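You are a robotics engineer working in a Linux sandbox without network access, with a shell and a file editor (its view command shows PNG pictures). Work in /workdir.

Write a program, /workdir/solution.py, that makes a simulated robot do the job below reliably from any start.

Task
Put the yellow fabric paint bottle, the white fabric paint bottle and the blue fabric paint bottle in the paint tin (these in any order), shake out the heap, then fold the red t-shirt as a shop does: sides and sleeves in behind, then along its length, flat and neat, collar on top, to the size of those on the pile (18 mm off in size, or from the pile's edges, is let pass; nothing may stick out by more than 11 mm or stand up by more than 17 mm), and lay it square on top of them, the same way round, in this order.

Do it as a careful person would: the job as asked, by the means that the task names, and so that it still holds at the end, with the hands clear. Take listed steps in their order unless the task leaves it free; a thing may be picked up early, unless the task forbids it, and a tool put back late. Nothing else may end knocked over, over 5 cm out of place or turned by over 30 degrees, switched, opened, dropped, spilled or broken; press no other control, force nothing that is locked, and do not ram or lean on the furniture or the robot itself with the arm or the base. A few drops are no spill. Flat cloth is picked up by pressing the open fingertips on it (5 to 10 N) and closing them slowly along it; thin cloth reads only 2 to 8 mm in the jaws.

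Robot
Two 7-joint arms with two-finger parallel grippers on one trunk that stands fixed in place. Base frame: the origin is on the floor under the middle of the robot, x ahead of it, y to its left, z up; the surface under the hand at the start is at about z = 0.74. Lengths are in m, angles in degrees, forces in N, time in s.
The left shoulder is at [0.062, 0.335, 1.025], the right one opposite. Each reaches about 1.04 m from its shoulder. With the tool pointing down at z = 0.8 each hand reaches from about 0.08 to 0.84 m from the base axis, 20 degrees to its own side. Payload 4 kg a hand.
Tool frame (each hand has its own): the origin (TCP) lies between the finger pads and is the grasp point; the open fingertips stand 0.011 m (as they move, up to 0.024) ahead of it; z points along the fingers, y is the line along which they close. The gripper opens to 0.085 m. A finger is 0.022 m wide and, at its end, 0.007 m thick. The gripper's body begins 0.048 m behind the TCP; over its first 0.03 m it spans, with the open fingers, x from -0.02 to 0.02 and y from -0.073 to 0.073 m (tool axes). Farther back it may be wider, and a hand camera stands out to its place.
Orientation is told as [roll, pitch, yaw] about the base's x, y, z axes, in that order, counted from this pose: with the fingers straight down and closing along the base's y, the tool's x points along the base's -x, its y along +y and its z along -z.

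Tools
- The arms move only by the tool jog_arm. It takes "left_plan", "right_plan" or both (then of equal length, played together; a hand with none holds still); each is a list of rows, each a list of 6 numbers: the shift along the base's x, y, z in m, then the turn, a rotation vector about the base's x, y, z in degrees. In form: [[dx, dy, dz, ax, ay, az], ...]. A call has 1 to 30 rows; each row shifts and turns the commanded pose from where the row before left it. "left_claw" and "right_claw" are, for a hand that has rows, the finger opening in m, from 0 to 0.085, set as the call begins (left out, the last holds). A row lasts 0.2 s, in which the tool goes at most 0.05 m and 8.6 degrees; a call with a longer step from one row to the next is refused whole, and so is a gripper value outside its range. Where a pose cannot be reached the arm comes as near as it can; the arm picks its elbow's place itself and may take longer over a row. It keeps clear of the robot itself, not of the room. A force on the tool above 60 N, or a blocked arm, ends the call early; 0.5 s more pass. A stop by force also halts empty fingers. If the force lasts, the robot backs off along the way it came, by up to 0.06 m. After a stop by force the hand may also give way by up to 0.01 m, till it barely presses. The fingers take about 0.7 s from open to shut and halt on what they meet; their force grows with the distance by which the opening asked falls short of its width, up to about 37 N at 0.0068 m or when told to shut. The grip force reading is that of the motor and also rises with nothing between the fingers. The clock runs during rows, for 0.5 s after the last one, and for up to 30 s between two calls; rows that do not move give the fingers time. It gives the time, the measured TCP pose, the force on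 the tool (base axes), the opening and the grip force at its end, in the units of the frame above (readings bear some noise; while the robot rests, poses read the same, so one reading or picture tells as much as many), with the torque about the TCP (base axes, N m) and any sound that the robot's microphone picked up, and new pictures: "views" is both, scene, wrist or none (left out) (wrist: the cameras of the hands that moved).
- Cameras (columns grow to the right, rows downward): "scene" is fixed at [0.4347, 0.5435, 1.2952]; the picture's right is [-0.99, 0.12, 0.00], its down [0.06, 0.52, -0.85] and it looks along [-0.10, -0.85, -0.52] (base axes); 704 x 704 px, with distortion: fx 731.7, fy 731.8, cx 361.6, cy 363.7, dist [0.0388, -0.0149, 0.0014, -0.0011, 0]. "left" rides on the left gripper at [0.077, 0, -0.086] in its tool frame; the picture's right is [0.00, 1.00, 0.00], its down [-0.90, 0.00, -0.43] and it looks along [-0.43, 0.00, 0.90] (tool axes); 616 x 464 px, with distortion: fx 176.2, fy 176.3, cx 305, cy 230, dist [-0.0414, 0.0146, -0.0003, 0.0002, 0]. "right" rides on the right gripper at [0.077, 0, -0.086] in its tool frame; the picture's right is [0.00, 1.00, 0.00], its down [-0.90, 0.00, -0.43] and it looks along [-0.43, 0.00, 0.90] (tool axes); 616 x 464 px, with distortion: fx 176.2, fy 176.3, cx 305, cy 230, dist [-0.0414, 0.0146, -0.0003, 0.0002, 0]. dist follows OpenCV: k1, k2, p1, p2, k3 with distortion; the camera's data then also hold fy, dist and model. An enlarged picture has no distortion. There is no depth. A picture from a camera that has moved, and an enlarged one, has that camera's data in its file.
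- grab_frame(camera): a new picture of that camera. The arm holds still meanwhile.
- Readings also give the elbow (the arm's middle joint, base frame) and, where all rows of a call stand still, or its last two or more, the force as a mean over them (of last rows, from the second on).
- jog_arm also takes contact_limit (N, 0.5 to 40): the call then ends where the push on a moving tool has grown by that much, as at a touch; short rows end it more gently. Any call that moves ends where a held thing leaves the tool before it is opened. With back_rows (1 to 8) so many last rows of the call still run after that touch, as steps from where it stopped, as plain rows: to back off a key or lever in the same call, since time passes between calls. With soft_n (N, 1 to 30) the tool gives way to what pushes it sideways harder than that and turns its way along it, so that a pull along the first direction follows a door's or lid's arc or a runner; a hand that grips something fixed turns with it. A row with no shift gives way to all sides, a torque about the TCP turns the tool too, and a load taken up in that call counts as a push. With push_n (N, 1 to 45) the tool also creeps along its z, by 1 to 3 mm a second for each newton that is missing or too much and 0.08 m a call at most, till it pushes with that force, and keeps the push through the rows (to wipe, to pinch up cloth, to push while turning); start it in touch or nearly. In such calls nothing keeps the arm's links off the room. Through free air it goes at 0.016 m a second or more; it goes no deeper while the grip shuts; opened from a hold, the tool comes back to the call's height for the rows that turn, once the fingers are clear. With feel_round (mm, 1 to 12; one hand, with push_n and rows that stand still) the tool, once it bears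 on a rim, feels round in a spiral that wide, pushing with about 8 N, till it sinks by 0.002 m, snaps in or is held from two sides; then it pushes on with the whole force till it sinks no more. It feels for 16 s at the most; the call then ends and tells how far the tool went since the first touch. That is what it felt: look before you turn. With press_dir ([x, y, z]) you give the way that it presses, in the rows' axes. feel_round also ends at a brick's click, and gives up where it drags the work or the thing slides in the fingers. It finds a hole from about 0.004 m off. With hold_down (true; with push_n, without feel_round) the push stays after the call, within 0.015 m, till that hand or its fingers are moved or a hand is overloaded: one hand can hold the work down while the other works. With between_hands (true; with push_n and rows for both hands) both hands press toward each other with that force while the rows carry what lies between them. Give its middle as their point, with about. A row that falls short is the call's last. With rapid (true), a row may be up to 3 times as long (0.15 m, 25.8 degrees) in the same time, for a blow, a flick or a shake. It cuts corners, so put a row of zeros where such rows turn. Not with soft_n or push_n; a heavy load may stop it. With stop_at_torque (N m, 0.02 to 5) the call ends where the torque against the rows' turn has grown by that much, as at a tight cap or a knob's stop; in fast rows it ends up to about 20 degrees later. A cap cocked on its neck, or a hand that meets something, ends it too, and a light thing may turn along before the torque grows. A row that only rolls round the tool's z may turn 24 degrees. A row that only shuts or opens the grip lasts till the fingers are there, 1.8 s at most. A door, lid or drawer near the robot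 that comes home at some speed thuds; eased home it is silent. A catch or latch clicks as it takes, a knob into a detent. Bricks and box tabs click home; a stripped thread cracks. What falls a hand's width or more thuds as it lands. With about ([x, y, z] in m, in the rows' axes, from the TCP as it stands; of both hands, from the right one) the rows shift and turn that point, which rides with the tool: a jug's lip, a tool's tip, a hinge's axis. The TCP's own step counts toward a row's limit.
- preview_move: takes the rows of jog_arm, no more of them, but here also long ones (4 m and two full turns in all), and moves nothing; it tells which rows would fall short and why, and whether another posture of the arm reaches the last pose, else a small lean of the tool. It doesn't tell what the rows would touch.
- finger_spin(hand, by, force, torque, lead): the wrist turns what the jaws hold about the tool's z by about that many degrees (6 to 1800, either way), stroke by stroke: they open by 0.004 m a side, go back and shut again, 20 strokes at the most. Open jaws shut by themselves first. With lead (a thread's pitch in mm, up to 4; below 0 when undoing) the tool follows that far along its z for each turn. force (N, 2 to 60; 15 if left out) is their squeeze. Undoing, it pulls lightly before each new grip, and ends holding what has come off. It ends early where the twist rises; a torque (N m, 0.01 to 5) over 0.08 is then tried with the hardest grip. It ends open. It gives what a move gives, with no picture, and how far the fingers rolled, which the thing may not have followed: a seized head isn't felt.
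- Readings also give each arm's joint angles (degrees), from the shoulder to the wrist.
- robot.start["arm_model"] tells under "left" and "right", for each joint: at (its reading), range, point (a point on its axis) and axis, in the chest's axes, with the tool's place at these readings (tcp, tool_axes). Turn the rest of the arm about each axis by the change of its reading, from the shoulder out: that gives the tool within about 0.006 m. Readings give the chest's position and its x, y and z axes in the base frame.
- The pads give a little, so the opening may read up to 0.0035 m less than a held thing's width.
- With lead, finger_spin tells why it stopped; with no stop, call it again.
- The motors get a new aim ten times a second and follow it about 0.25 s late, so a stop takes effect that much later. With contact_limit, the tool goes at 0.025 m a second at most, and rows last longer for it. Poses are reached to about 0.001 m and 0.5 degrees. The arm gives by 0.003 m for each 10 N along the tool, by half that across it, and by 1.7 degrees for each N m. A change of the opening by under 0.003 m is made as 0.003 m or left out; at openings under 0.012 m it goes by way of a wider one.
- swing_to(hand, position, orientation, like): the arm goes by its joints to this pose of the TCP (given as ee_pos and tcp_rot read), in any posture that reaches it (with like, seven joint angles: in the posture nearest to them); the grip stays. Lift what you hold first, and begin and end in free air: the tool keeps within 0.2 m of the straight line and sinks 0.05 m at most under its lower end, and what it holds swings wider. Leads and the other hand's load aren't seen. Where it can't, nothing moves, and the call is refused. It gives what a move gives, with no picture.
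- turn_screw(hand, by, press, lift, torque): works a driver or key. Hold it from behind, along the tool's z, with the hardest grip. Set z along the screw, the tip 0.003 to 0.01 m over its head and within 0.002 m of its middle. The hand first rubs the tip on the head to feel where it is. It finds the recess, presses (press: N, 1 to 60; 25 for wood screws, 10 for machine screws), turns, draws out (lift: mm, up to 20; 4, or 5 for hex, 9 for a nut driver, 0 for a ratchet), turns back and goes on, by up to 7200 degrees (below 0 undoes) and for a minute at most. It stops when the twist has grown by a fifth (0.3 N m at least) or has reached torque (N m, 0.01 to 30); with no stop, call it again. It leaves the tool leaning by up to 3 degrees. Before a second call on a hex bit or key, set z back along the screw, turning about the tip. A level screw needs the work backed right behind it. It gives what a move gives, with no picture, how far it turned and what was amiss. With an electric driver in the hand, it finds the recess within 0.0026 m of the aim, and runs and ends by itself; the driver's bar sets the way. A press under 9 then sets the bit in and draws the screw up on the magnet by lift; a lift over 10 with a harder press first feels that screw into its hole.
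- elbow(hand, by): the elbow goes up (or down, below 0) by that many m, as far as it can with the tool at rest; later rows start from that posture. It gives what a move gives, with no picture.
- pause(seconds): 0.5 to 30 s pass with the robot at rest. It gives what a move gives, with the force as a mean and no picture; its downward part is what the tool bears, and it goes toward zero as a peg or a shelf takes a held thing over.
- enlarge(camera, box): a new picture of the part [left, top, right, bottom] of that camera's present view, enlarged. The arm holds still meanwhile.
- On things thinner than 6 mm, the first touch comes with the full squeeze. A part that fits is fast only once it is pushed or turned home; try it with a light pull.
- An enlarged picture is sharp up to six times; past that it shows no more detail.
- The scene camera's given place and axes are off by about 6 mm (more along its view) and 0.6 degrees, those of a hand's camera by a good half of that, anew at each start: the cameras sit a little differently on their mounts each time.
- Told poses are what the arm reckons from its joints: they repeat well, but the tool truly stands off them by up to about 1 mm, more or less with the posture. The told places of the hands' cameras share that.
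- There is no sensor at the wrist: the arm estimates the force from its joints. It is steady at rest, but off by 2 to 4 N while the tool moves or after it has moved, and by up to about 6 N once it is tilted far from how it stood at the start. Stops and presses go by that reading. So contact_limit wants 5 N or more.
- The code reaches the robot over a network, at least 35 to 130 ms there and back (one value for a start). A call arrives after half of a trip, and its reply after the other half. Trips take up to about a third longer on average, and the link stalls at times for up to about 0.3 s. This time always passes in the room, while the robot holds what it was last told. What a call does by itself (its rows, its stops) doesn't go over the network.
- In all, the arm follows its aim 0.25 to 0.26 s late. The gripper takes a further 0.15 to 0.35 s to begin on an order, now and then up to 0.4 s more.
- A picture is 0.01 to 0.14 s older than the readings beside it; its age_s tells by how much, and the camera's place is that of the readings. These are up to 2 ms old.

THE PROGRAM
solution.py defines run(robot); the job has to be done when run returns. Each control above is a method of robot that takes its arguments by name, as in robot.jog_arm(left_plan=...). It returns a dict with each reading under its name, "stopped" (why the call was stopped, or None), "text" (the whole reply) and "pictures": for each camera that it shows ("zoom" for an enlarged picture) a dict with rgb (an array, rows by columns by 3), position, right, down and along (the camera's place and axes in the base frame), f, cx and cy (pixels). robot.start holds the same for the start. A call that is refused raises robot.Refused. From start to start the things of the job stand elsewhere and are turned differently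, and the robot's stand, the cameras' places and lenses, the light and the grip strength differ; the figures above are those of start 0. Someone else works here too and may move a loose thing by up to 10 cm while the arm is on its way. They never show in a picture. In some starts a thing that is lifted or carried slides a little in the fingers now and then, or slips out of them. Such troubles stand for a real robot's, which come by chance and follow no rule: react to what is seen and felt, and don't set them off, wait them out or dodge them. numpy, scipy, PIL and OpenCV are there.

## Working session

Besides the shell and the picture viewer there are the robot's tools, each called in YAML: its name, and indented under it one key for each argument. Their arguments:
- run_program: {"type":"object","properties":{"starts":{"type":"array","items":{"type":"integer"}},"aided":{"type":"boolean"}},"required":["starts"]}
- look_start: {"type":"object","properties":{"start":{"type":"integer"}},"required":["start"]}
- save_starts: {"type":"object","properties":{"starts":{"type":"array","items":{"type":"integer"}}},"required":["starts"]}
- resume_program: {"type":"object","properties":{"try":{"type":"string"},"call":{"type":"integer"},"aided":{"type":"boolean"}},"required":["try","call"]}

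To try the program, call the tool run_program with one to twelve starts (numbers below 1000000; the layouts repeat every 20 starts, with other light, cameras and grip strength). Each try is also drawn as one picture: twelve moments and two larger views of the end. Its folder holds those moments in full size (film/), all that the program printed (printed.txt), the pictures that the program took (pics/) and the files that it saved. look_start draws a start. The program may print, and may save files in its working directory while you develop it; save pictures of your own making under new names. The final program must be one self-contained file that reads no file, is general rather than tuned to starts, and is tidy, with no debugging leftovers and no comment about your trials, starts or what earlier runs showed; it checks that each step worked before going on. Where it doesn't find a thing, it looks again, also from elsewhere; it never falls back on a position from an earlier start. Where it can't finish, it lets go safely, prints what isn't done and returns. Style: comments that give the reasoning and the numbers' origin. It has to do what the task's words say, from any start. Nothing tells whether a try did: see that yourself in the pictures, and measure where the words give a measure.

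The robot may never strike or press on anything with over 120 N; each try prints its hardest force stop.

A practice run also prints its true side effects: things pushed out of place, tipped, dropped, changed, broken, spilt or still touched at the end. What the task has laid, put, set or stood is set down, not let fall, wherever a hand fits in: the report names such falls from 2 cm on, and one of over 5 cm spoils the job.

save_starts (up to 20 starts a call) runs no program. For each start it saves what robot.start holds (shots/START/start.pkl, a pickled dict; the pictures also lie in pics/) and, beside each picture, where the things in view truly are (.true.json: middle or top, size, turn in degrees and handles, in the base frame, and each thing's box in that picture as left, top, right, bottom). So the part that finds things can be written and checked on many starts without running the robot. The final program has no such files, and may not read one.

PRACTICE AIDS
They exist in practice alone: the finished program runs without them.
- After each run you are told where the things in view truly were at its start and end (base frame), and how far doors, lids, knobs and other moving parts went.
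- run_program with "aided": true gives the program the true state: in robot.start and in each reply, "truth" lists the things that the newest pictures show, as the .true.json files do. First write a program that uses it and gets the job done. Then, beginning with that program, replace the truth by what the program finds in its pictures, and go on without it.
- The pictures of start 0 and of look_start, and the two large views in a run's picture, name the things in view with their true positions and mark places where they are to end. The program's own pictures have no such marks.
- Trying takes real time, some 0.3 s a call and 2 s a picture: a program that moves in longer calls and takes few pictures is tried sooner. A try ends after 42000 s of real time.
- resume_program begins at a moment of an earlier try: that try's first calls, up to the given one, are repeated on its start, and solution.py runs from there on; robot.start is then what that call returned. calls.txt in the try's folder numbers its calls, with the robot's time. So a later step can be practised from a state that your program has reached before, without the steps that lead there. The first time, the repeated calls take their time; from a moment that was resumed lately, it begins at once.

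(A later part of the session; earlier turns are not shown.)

View /workdir/v/b.jpg

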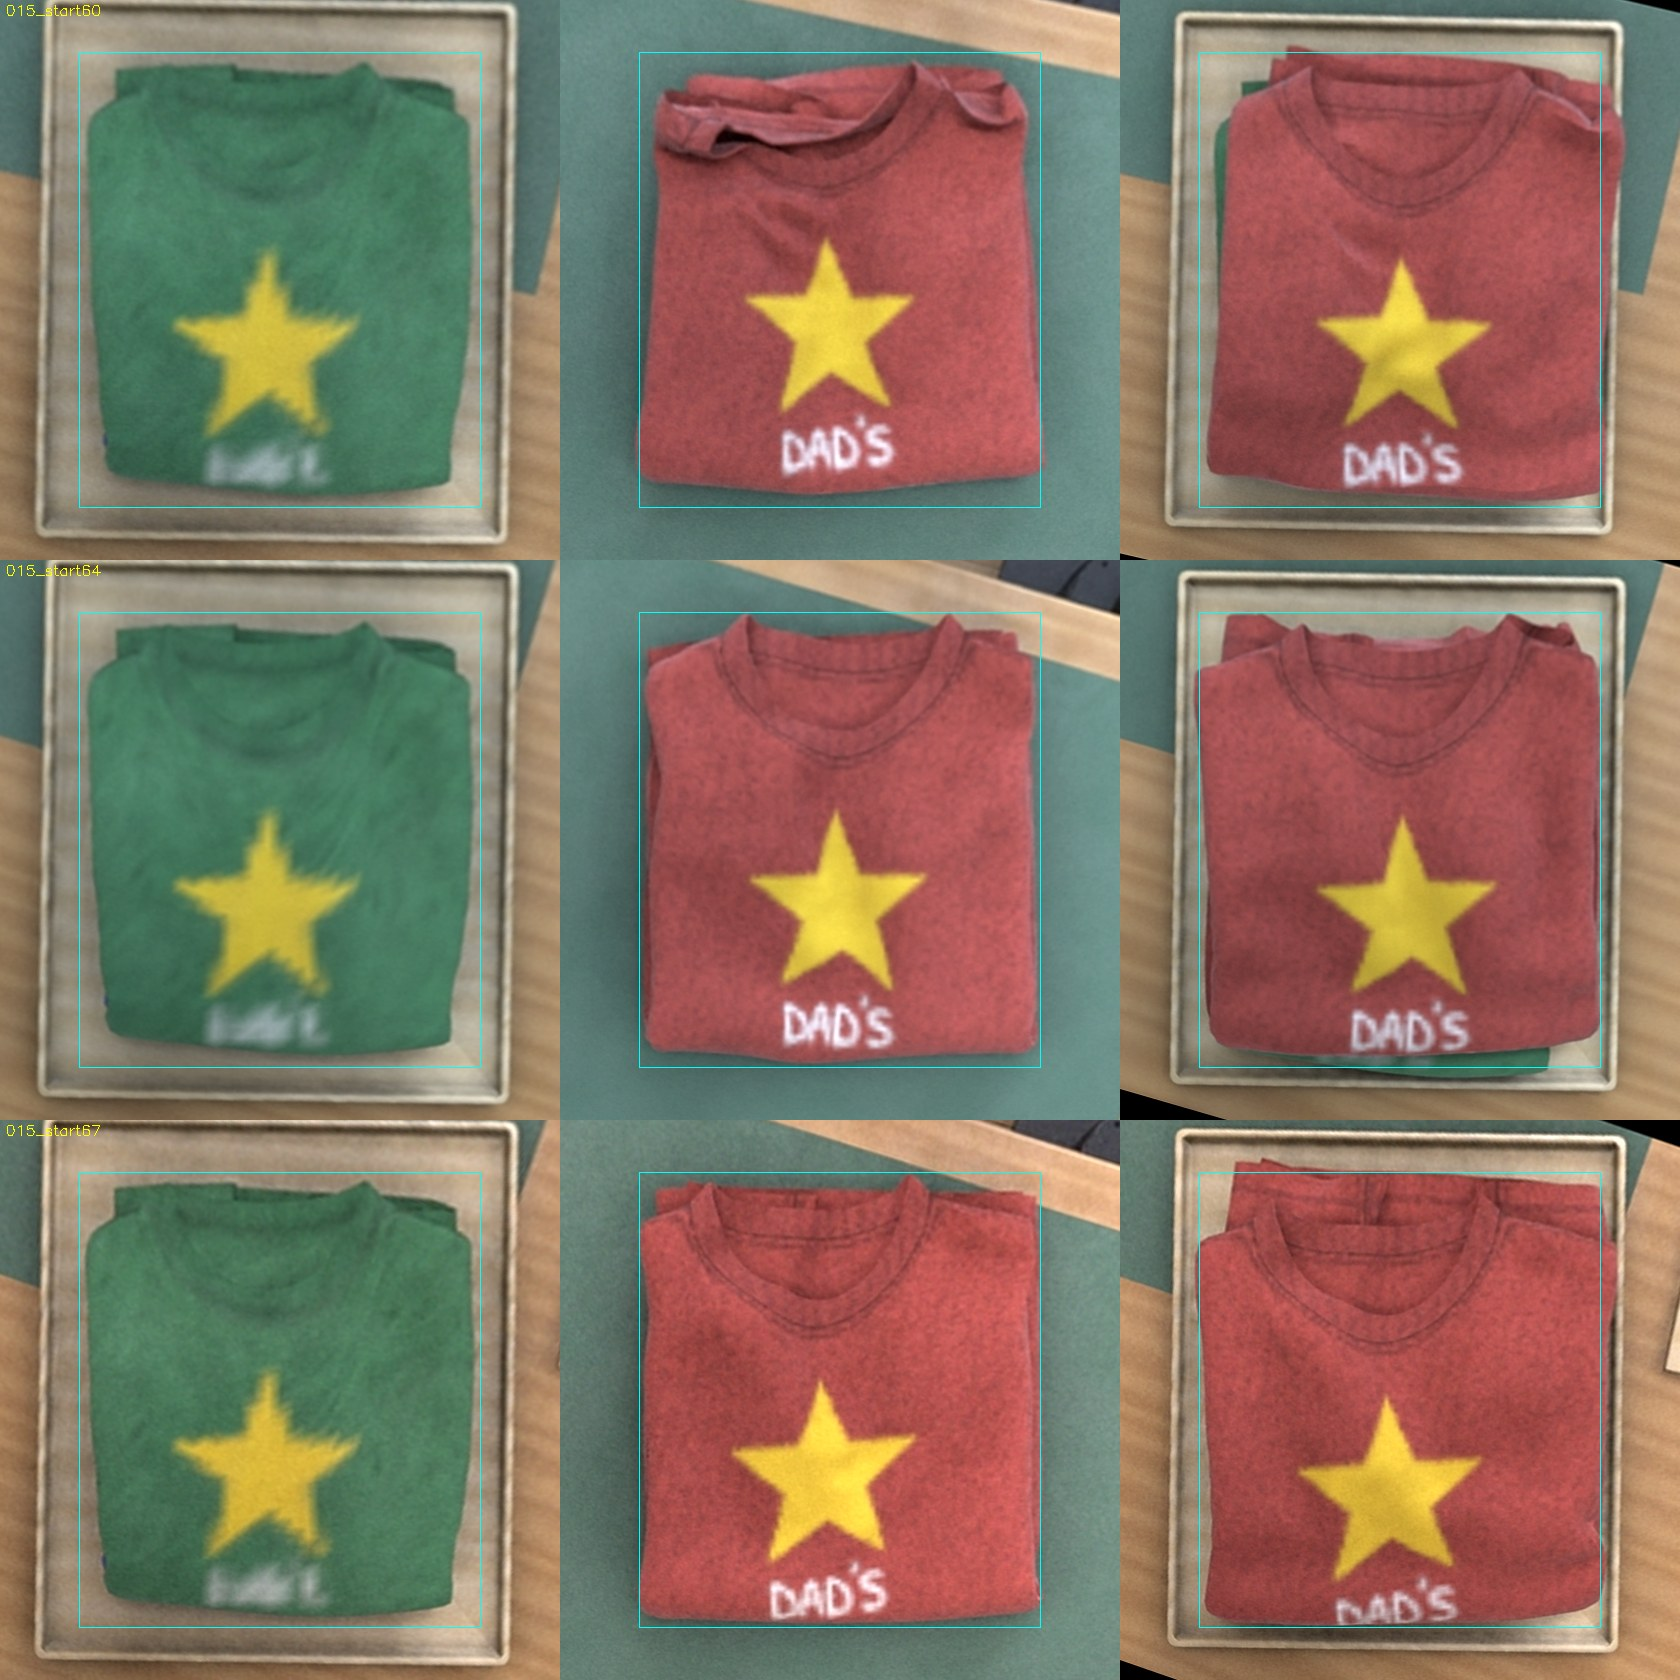

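View /workdir/v/c.jpg

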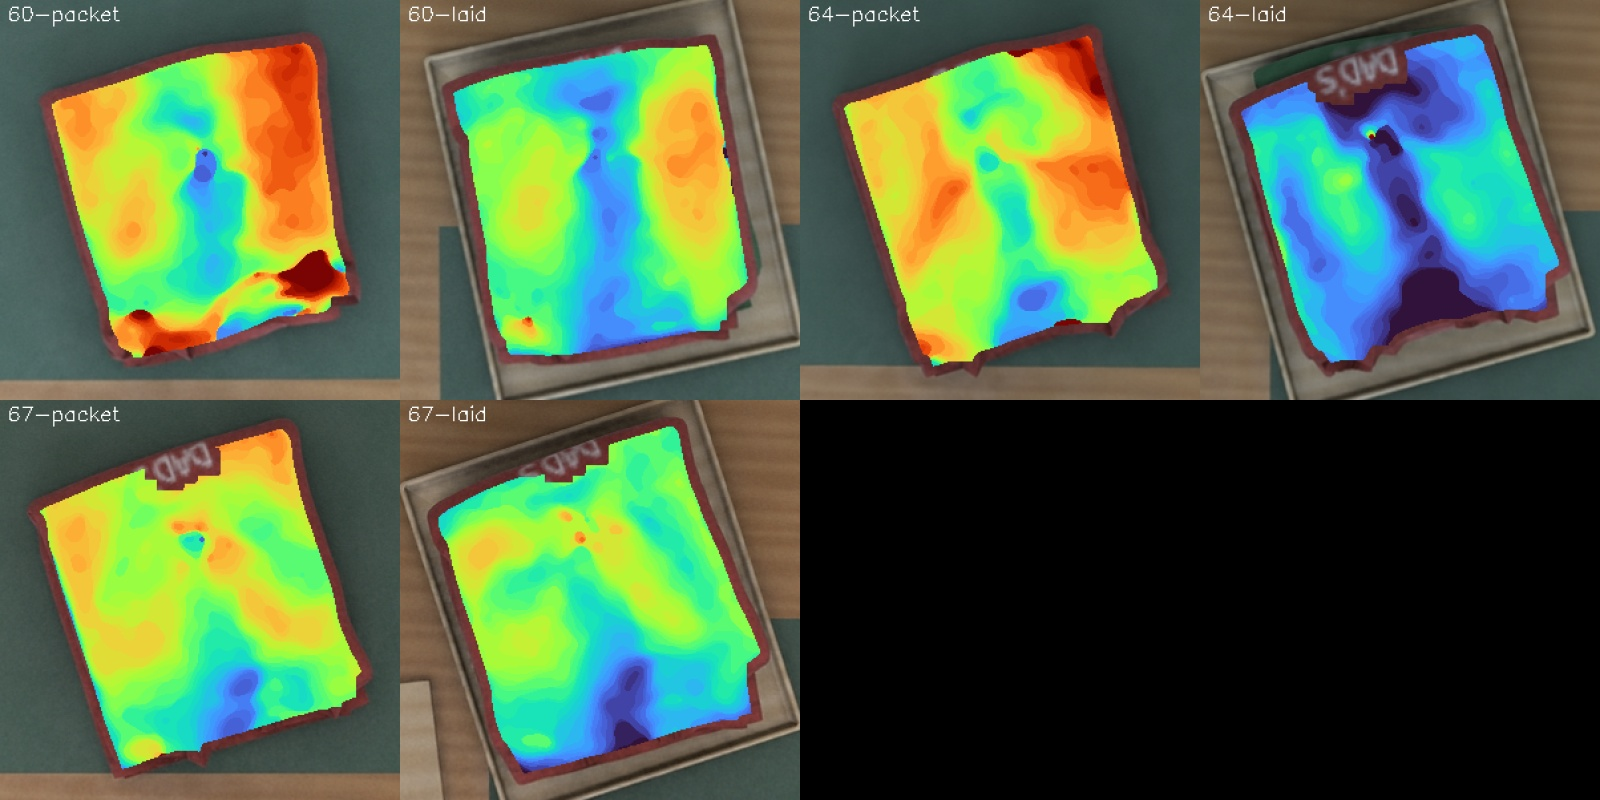

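View /workdir/v/a.jpg

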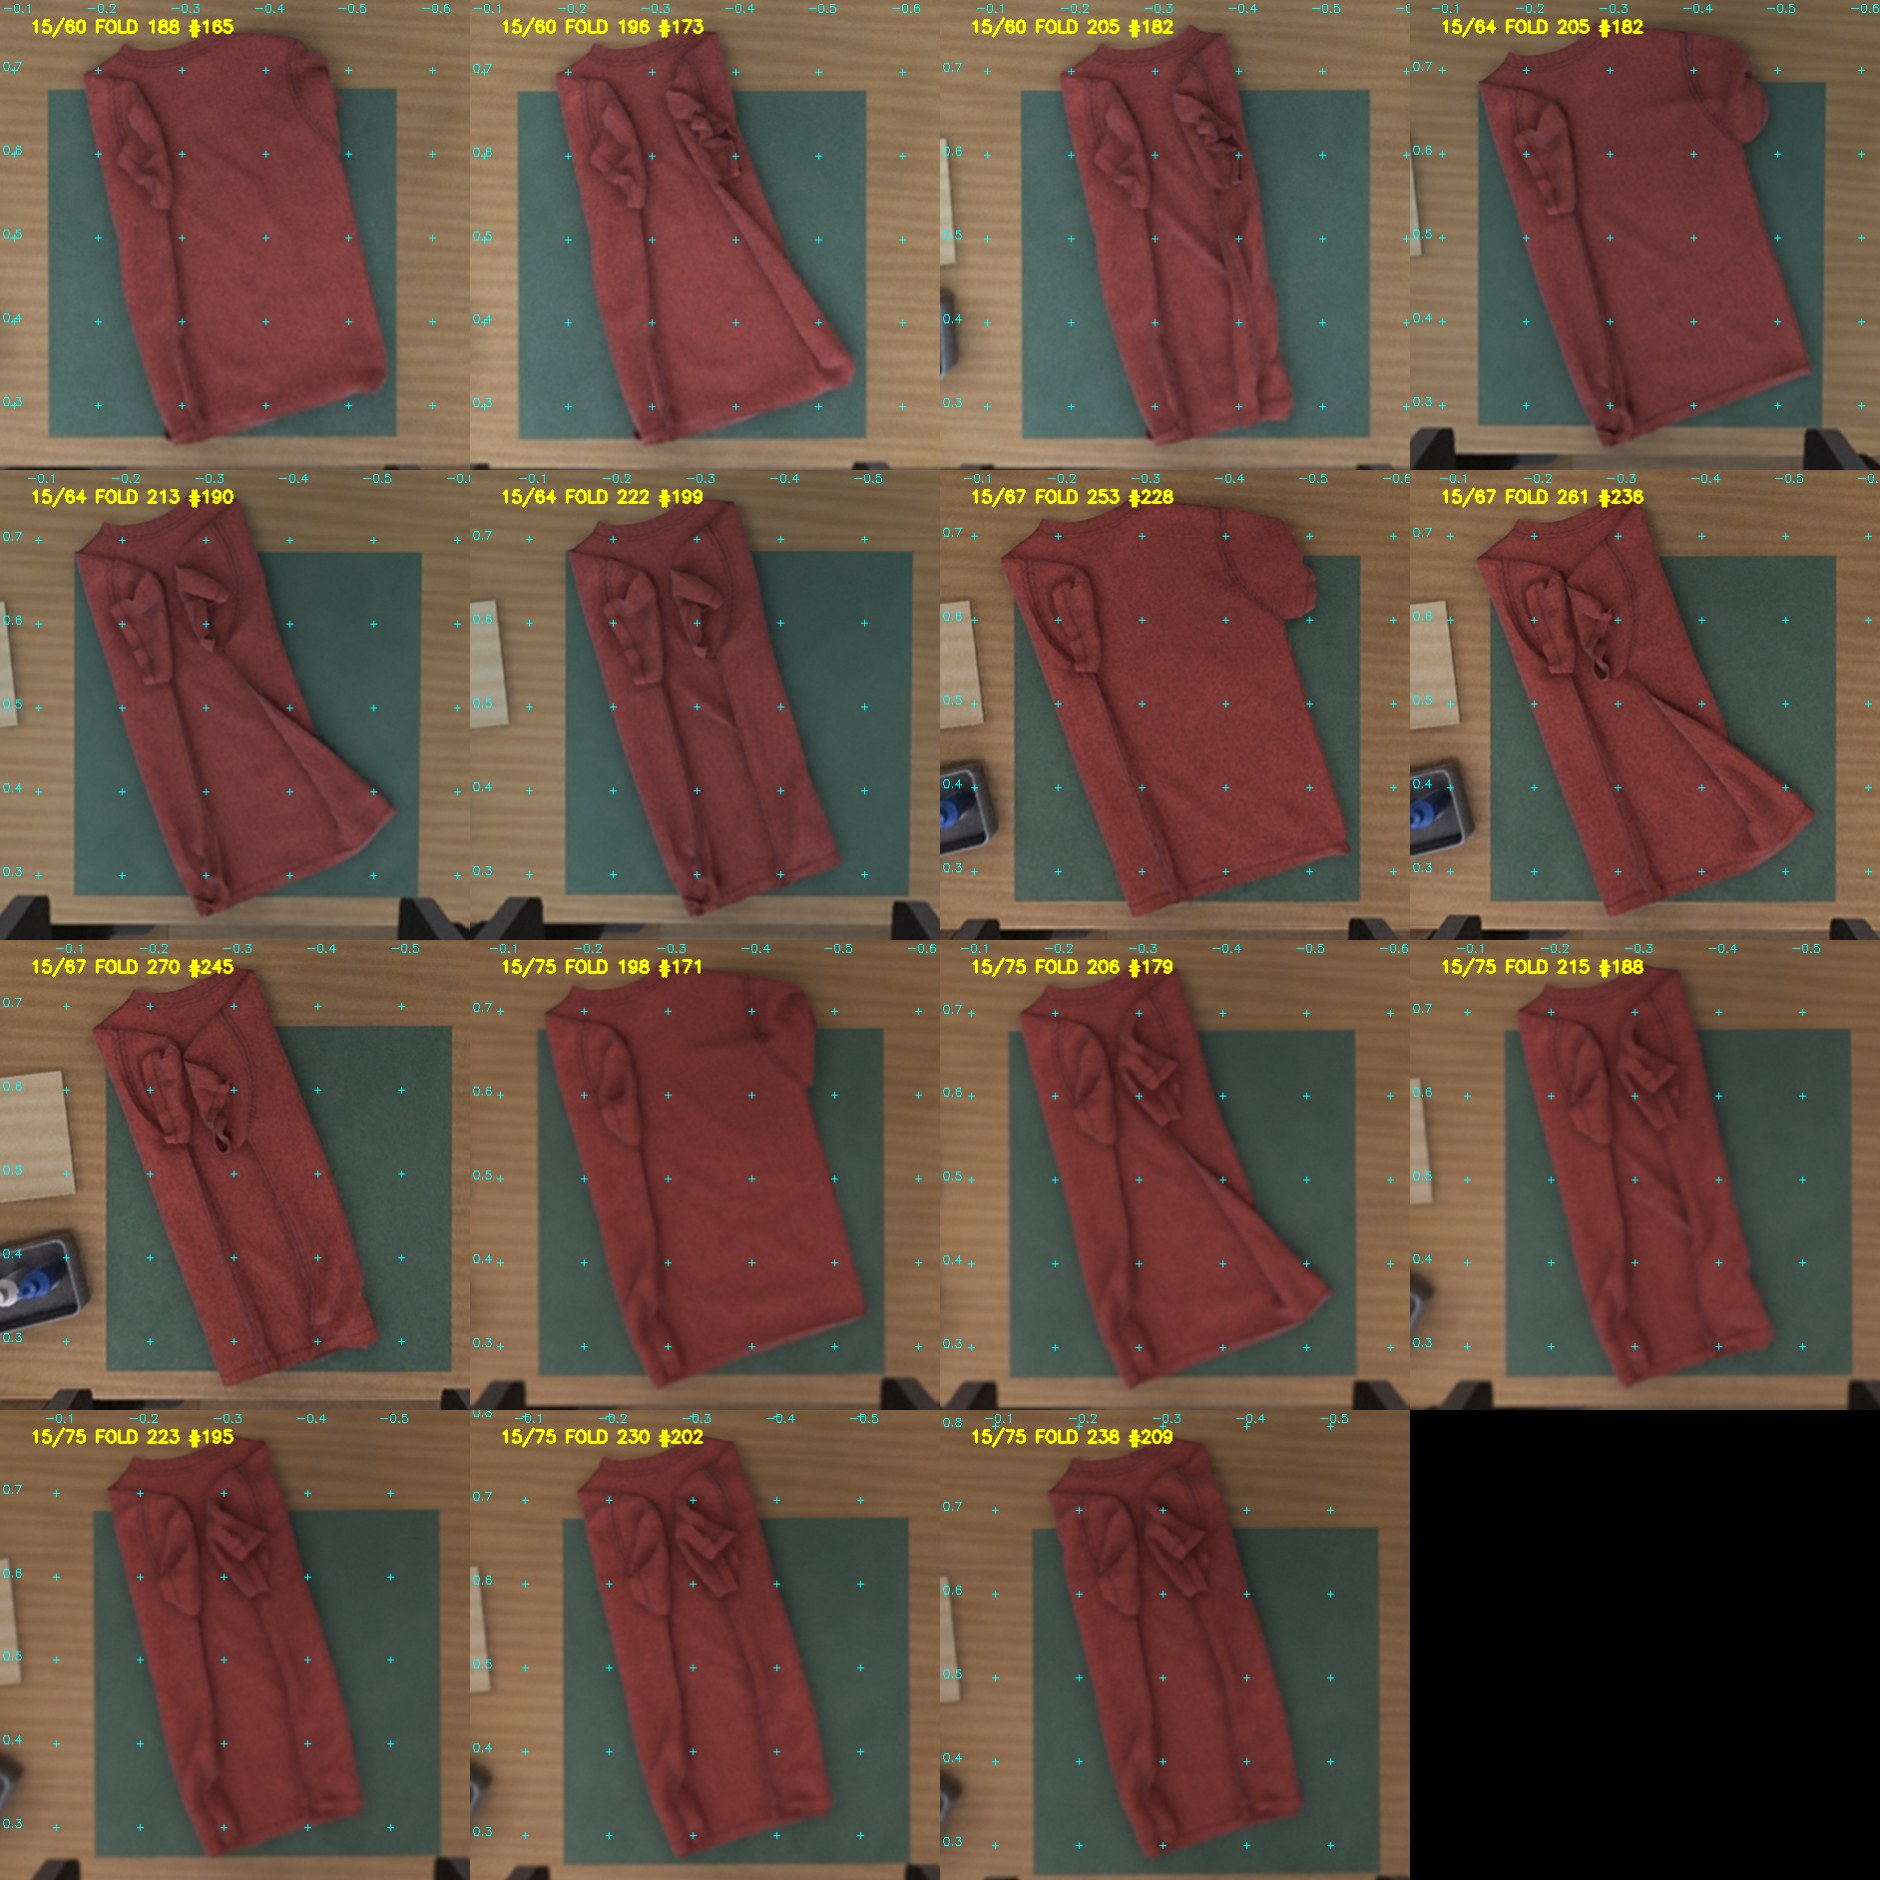

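```bash
cd /workdir; for s in 22 26 31; do echo == $s; grep -E "^STEREO" runs/013_start$s/log.txt | sed 's/STEREO \([a-z]*\).*\(.top_z.: [0-9.]*\).*/STEREO \1 \2/'; done; grep -n -A14 "def pat" src_013/g_fold.py; grep "^STEREO laid" runs/015_start67/log.txt; echo; awk '/^pile/{exit} {print}' runs/015_start71/log.txt | cut -c1-170 | head -150
```

```text
== 22
STEREO flat 'top_z': 0.777
STEREO strip 'top_z': 0.777
STEREO packet 'top_z': 0.778
STEREO laid 'top_z': 0.819
STEREO home 'top_z': 0.819
STEREO patted 'top_z': 0.819
== 26
STEREO flat 'top_z': 0.764
STEREO strip 'top_z': 0.785
STEREO packet 'top_z': 0.777
STEREO laid 'top_z': 0.821
STEREO home 'top_z': 0.821
== 31
STEREO flat 'top_z': 0.767
STEREO strip 'top_z': 0.777
STEREO packet 'top_z': 0.784
STEREO laid 'top_z': 0.826
STEREO home 'top_z': 0.825
STEREO patted 'top_z': 0.824
STEREO laid {'centre': [0.704, -0.226, 0.799], 'corners': [[0.548, -0.167, 0.779], [0.603, -0.36, 0.795], [0.834, -0.294, 0.807], [0.761, -0.098, 0.796]], 'top_z': 0.822, 'own_corners': [[0.59, -0.288, 0.803], [0.569, -0.224, 0.799], [0.66, -0.183, 0.799], [0.754, -0.237, 0.794]], 'lies_open': 0.29, 'neck': [0.612, -0.274, 0.803]}

      shirt [[0.547, -0.365, 0.742], [0.471, -0.383, 0.741], [0.449, -0.262, 0.741], [0.527, -0.433, 0.743]] [0.375, -0.307, 0.741] 0.17 0.867
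      true paint tin [0.36, -0.011] -66.0
VARIANT {'lenient': 1, 'cw': 0.04, 'ci': 0.008}
1 swing t=7.9 real=14   | l [0.5, 0.2, 1.024] F[0.6, -0.7, -0.4] w0.0851
2 swing t=16.4 real=30   | r [0.478, -0.33, 1.174] F[2.0, 0.2, 0.8] w0.0851
3 jog_a t=18.4 real=34   | l [0.382, -0.0, 1.024] F[-0.5, -0.4, 0.7] w0.0851
4 enlarge left
locate white (([ 0.363, -0.011]), 114, ([ 0.517, -0.039]))
5 jog_a t=21.1 real=41   | l [0.487, 0.032, 0.889] F[-0.8, -0.2, -0.8] w0.0851
6 enlarge left
bottle white (([ 0.52 , -0.039]), -180) 0.028
7 jog_a t=22.6 real=45 {'left_claw': 0.06}  | l [0.519, -0.04, 0.87] F[-0.9, 0.1, 1.0] w0.0605
8 enlarge left
again [ 0.52  -0.039]
9 jog_a t=23.6 real=49 {'left_claw': 0.06}  | l [0.52, -0.038, 0.87] F[-0.3, -0.1, 1.7] w0.0605
10 jog_a t=27.4 real=56 {'contact_limit': 8}  | l [0.519, -0.039, 0.789] F[-0.4, 0.0, -0.1] w0.0605
11 jog_a t=28.8 real=60 {'left_claw': 0.026}  | l [0.519, -0.039, 0.789] F[-0.5, 0.0, 0.0] w0.0297
12 jog_a t=30.2 real=65  stopped in row 4 (left hand): the held thing left the tool; the commanded pose is now the measured one | l [0.52, -0.038, 0.889] F[0.8, -1.4, -0.
SLIPPED
13 jog_a t=31.0 real=67 {'left_claw': 0.085}  | l [0.52, -0.038, 0.929] F[-0.3, -0.8, 0.3] w0.0851
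14 jog_a t=33.4 real=85   | l [0.383, -0.0, 1.024] F[1.1, -1.5, -0.4] w0.0851
15 enlarge left
locate white (([ 0.363, -0.011]), 114, ([ 0.504, -0.221]))
16 jog_a t=36.1 real=91   | l [0.472, -0.151, 0.888] F[0.1, -0.9, -1.0] w0.0851
17 enlarge left
bottle white (([ 0.509, -0.24 ]), -18) 0.07
18 jog_a t=40.1 real=101 {'left_claw': 0.06}  | l [0.504, -0.234, 0.852] F[0.0, -0.4, -2.4] w0.0605
19 jog_a t=44.0 real=117 {'contact_limit': 8}  | l [0.508, -0.242, 0.773] F[0.1, -0.9, 0.1] w0.0605
20 jog_a t=45.8 real=133 {'left_claw': 0.026}  | l [0.508, -0.242, 0.772] F[-0.1, -1.4, -0.1] w0.0297
21 jog_a t=47.2 real=138   | l [0.507, -0.24, 0.888] F[-0.1, 0.2, -2.0] w0.0297
22 jog_a t=51.7 real=150   | l [0.508, -0.242, 0.813] F[-0.3, 0.5, -0.4] w0.0297
23 jog_a t=54.2 real=161 {'contact_limit': 6} stopped in row 1 (left hand): the force on the tool changed by as much as was asked; the commanded pose now li | l [0.509, -
24 jog_a t=55.4 real=167 {'left_claw': 0.046}  | l [0.509, -0.242, 0.775] F[-1.4, 0.4, -0.5] w0.0455
25 jog_a t=56.6 real=171   | l [0.507, -0.239, 0.889] F[-1.1, -1.3, -1.2] w0.0455
26 jog_a t=57.9 real=175 {'left_claw': 0.085}  | l [0.507, -0.239, 0.928] F[0.4, -0.7, -0.3] w0.0851
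27 jog_a t=60.1 real=180   | l [0.383, 0.0, 1.024] F[-0.5, -1.1, -0.6] w0.0851
28 enlarge left
locate white (([ 0.363, -0.011]), 114, ([ 0.504, -0.219]))
29 jog_a t=62.7 real=186   | l [0.473, -0.149, 0.888] F[-1.3, 0.4, 0.1] w0.0851
30 enlarge left
bottle white (([ 0.511, -0.239]), 127) 0.071
31 jog_a t=63.9 real=189   | l [0.479, -0.168, 0.889] F[0.5, 0.3, 0.7] w0.0851
32 enlarge left
bottle white (([ 0.511, -0.242]), 127) 0.07
33 jog_a t=67.0 real=198 {'left_claw': 0.06}  | l [0.47, -0.187, 0.81] F[-1.9, -1.8, -1.7] w0.0605
34 jog_a t=70.8 real=217 {'contact_limit': 8}  | l [0.509, -0.241, 0.762] F[-1.1, -0.8, -0.3] w0.0605
      shirt [[0.547, -0.365, 0.742], [0.471, -0.383, 0.741], [0.45, -0.262, 0.741], [0.527, -0.433, 0.743]] [0.375, -0.307, 0.741] 0.17 0.867
35 jog_a t=72.2 real=244 {'left_claw': 0.026}  | l [0.509, -0.24, 0.764] F[0.4, -1.9, 1.5] w0.0297
      shirt [[0.547, -0.365, 0.742], [0.471, -0.383, 0.741], [0.45, -0.262, 0.741], [0.527, -0.433, 0.743]] [0.375, -0.307, 0.741] 0.17 0.864
36 jog_a t=73.6 real=272   | l [0.509, -0.24, 0.878] F[-1.1, -1.4, -2.4] w0.0297
37 jog_a t=76.1 real=281   | l [0.507, -0.238, 0.889] F[0.1, -1.0, -0.1] w0.0297
38 jog_a t=77.5 real=287   | l [0.508, -0.238, 0.812] F[-1.0, 0.6, -0.9] w0.0297
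39 jog_a t=80.0 real=302 {'contact_limit': 6} stopped in row 2 (left hand): the force on the tool changed by as much as was asked; the commanded pose now li | l [0.507, -
40 jog_a t=81.2 real=311 {'left_claw': 0.046}  | l [0.507, -0.239, 0.778] F[0.2, -1.6, 0.0] w0.0455
41 jog_a t=82.5 real=321   | l [0.507, -0.236, 0.889] F[0.2, -0.9, -1.8] w0.0455
42 jog_a t=83.8 real=325 {'left_claw': 0.085}  | l [0.507, -0.236, 0.929] F[0.1, -0.9, -0.8] w0.0851
43 jog_a t=86.0 real=332   | l [0.382, -0.0, 1.024] F[-0.2, -0.8, -0.7] w0.0851
44 enlarge left
locate white (([ 0.363, -0.011]), 114, ([ 0.492, -0.205]))
45 jog_a t=88.6 real=344   | l [0.461, -0.135, 0.889] F[-0.8, -0.9, -1.3] w0.0851
46 enlarge left
bottle white (([ 0.496, -0.222]), 135) 0.07
47 jog_a t=91.4 real=351 {'left_claw': 0.06}  | l [0.454, -0.173, 0.809] F[-0.9, -1.6, -2.5] w0.0605
48 jog_a t=95.3 real=367 {'contact_limit': 8}  | l [0.495, -0.225, 0.763] F[-1.9, -0.2, -1.6] w0.0605
49 jog_a t=96.7 real=377 {'left_claw': 0.026}  | l [0.495, -0.224, 0.763] F[-0.4, -1.5, -2.6] w0.0297
50 jog_a t=98.1 real=381   | l [0.496, -0.224, 0.878] F[-0.4, -0.5, -2.1] w0.0297
51 jog_a t=100.8 real=390   | l [0.494, -0.223, 0.89] F[0.2, -0.8, -0.2] w0.0297
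52 jog_a t=102.2 real=395   | l [0.495, -0.223, 0.811] F[0.0, -1.2, -0.2] w0.0297
53 jog_a t=104.6 real=405 {'contact_limit': 6} stopped in row 1 (left hand): the force on the tool changed by as much as was asked; the commanded pose now li | l [0.494, 
54 jog_a t=105.8 real=408 {'left_claw': 0.046}  | l [0.494, -0.224, 0.778] F[-1.1, 0.6, 0.7] w0.0455
55 jog_a t=107.1 real=411   | l [0.493, -0.222, 0.89] F[0.3, -0.3, 0.0] w0.0455
56 jog_a t=108.4 real=415 {'left_claw': 0.085}  | l [0.493, -0.221, 0.929] F[-0.8, -0.1, -1.3] w0.0851
57 jog_a t=110.6 real=420   | l [0.383, 0.001, 1.024] F[-0.3, -0.3, -1.4] w0.0851
58 enlarge left
locate white (([ 0.363, -0.011]), 114, ([ 0.483, -0.191]))
59 jog_a t=113.3 real=427   | l [0.451, -0.122, 0.888] F[-0.2, -0.7, 0.0] w0.0851
60 enlarge left
bottle white (([ 0.487, -0.21 ]), 127) 0.07
61 jog_a t=116.2 real=438 {'left_claw': 0.06}  | l [0.446, -0.157, 0.811] F[-1.4, -0.3, -1.5] w0.0605
62 jog_a t=120.0 real=450 {'contact_limit': 8}  | l [0.485, -0.209, 0.762] F[-0.9, 0.5, -1.5] w0.0605
63 jog_a t=121.9 real=458 {'left_claw': 0.026}  | l [0.485, -0.209, 0.762] F[-1.0, 0.5, -1.6] w0.0299
64 jog_a t=123.4 real=466   | l [0.485, -0.21, 0.879] F[-1.3, 0.2, -2.5] w0.0299
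65 jog_a t=126.1 real=479   | l [0.484, -0.209, 0.888] F[-0.3, -1.3, -2.2] w0.0299
66 jog_a t=127.5 real=486   | l [0.485, -0.209, 0.812] F[0.7, -0.6, -0.6] w0.0299
67 jog_a t=129.9 real=499 {'contact_limit': 6} stopped in row 1 (left hand): the force on the tool changed by as much as was asked; the commanded pose now li | l [0.485, 
68 jog_a t=131.3 real=505 {'left_claw': 0.046}  | l [0.485, -0.21, 0.779] F[0.4, 0.1, -0.1] w0.046
69 jog_a t=132.5 real=508   | l [0.485, -0.208, 0.889] F[-0.8, -0.3, -1.7] w0.0455
70 jog_a t=133.8 real=512 {'left_claw': 0.085}  | l [0.484, -0.208, 0.929] F[-0.6, -1.1, 0.0] w0.0851
71 jog_a t=136.0 real=518   | l [0.382, 0.0, 1.024] F[-0.4, 0.4, -1.4] w0.0851
72 enlarge left
locate white (([ 0.363, -0.011]), 114, ([ 0.468, -0.184]))
73 jog_a t=138.8 real=529   | l [0.436, -0.114, 0.889] F[-0.3, -0.5, -0.5] w0.0851
74 enlarge left
bottle white (([ 0.47, -0.2 ]), 135) 0.07
75 jog_a t=141.8 real=541 {'left_claw': 0.06}  | l [0.423, -0.154, 0.809] F[-2.0, -1.6, -1.3] w0.0605
76 jog_a t=145.7 real=554 {'contact_limit': 8}  | l [0.469, -0.202, 0.763] F[-1.6, -0.5, -4.0] w0.0605
77 jog_a t=147.5 real=563 {'left_claw': 0.026}  | l [0.469, -0.202, 0.763] F[-1.4, -0.9, -2.2] w0.0297
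78 jog_a t=148.9 real=570   | l [0.469, -0.201, 0.879] F[-2.7, -2.7, -3.4] w0.0297
79 jog_a t=151.9 real=585   | l [0.47, -0.2, 0.888] F[0.5, -1.4, -0.4] w0.0297
80 jog_a t=153.3 real=592   | l [0.471, -0.201, 0.812] F[-0.1, -0.8, 0.8] w0.0297
81 jog_a t=155.8 real=605 {'contact_limit': 6} stopped in row 1 (left hand): the force on the tool changed by as much as was asked; the commanded pose now li | l [0.472, 
82 jog_a t=157.0 real=611 {'left_claw': 0.046}  | l [0.472, -0.202, 0.778] F[-0.9, -0.7, -1.3] w0.0455
83 jog_a t=158.2 real=614   | l [0.469, -0.2, 0.889] F[-0.6, 0.3, 0.1] w0.0455
84 jog_a t=159.5 real=618 {'left_claw': 0.085}  | l [0.468, -0.201, 0.929] F[-0.1, -1.4, -0.2] w0.0851
85 jog_a t=161.5 real=624   | l [0.383, 0.0, 1.024] F[0.9, -0.2, 0.0] w0.0851
86 enlarge left
locate white (([ 0.363, -0.011]), 114, ([ 0.457, -0.173]))
87 jog_a t=164.2 real=633   | l [0.426, -0.103, 0.888] F[-1.3, -1.1, -0.3] w0.0851
88 enlarge left
bottle white (([ 0.457, -0.187]), 135) 0.07
89 jog_a t=167.1 real=647 {'left_claw': 0.06}  | l [0.41, -0.142, 0.809] F[-0.1, -1.8, -2.2] w0.0605
90 jog_a t=171.0 real=658 {'contact_limit': 8}  | l [0.457, -0.188, 0.762] F[-0.4, -0.6, -2.5] w0.0605
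91 jog_a t=172.3 real=663 {'left_claw': 0.026}  | l [0.456, -0.189, 0.763] F[0.4, 0.0, -2.5] w0.0297
92 jog_a t=173.9 real=670  stopped in row 4 (left hand): the held thing left the tool; the commanded pose is now the measured one | l [0.456, -0.189, 0.879] F[-0.9, -2.4,
SLIPPED
93 jog_a t=175.2 real=674 {'left_claw': 0.085}  | l [0.456, -0.189, 0.919] F[-0.8, -0.5, -3.1] w0.0849
94 jog_a t=177.8 real=682   | l [0.383, -0.0, 1.024] F[-1.1, -0.5, -0.8] w0.0849
95 enlarge left
locate white (([ 0.363, -0.011]), 114, ([ 0.431, -0.139]))
96 jog_a t=180.5 real=692   | l [0.4, -0.068, 0.889] F[0.2, -0.5, 0.1] w0.0849
97 enlarge left
bottle white (([ 0.428, -0.148]), -63) 0.068
98 jog_a t=185.8 real=707 {'left_claw': 0.06}  | l [0.428, -0.15, 0.851] F[-0.4, -0.3, -0.5] w0.06
99 jog_a t=189.5 real=723 {'contact_limit': 8}  | l [0.428, -0.149, 0.773] F[0.3, -0.5, 0.7] w0.06
100 jog_a t=190.7 real=727 {'left_claw': 0.026}  | l [0.428, -0.148, 0.772] F[1.0, -1.0, -0.7] w0.026
101 jog_a t=192.1 real=731   | l [0.428, -0.15, 0.89] F[0.7, -1.4, 0.7] w0.026
SLIPPED
102 jog_a t=193.5 real=735 {'left_claw': 0.085}  | l [0.428, -0.15, 0.929] F[-0.1, 0.6, -0.5] w0.0851
103 jog_a t=197.1 real=747   | l [0.383, -0.0, 1.024] F[-0.3, -1.1, -0.4] w0.0851
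104 enlarge left
locate yellow (([ 0.363, -0.011]), 114, ([0.491, 0.045]))
105 jog_a t=199.8 real=755   | l [0.459, 0.115, 0.889] F[-0.4, -0.3, 1.0] w0.0851
106 enlarge left
bottle yellow (([0.492, 0.046]), 0) 0.03
107 jog_a t=201.1 real=762 {'left_claw': 0.06}  | l [0.492, 0.046, 0.87] F[0.4, 0.7, 0.9] w0.06
108 enlarge left
again [0.493 0.046]
109 jog_a t=202.0 real=765 {'left_claw': 0.06}  | l [0.491, 0.047, 0.87] F[0.7, 0.3, 1.4] w0.06
110 jog_a t=205.8 real=774 {'contact_limit': 8}  | l [0.492, 0.047, 0.79] F[-0.3, 0.1, -0.7] w0.06
111 jog_a t=207.8 real=780 {'left_claw': 0.026}  | l [0.492, 0.047, 0.791] F[-0.3, 0.2, -0.6] w0.0297
112 jog_a t=209.2 real=788   | l [0.491, 0.047, 0.889] F[-0.3, -0.6, -0.6] w0.0297
113 jog_a t=211.0 real=797   | l [0.347, 0.025, 0.889] F[0.1, -1.0, -0.9] w0.0297
114 enlarge left
tin [ 0.363 -0.011] 114 (([ 0.361, -0.011]), 114)
115 jog_a t=212.3 real=804   | l [0.347, 0.025, 0.832] F[-0.2, -1.3, 1.0] w0.0297
116 jog_a t=214.9 real=816 {'contact_limit': 6} stopped in row 1 (left hand): the force on the tool changed by as much as was asked; the commanded pose now li | l [0.346,
117 jog_a t=216.1 real=821 {'left_claw': 0.046}  | l [0.346, 0.026, 0.789] F[-0.4, 0.3, 0.5] w0.0455
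118 jog_a t=217.5 real=825   | l [0.347, 0.026, 0.89] F[-1.3, 0.7, -0.1] w0.0455
119 jog_a t=218.8 real=829 {'left_claw': 0.085}  | l [0.347, 0.026, 0.929] F[-0.1, -0.2, -1.5] w0.0851
120 jog_a t=221.2 real=838   | l [0.382, -0.001, 1.025] F[-0.1, 0.1, -1.4] w0.0851
```

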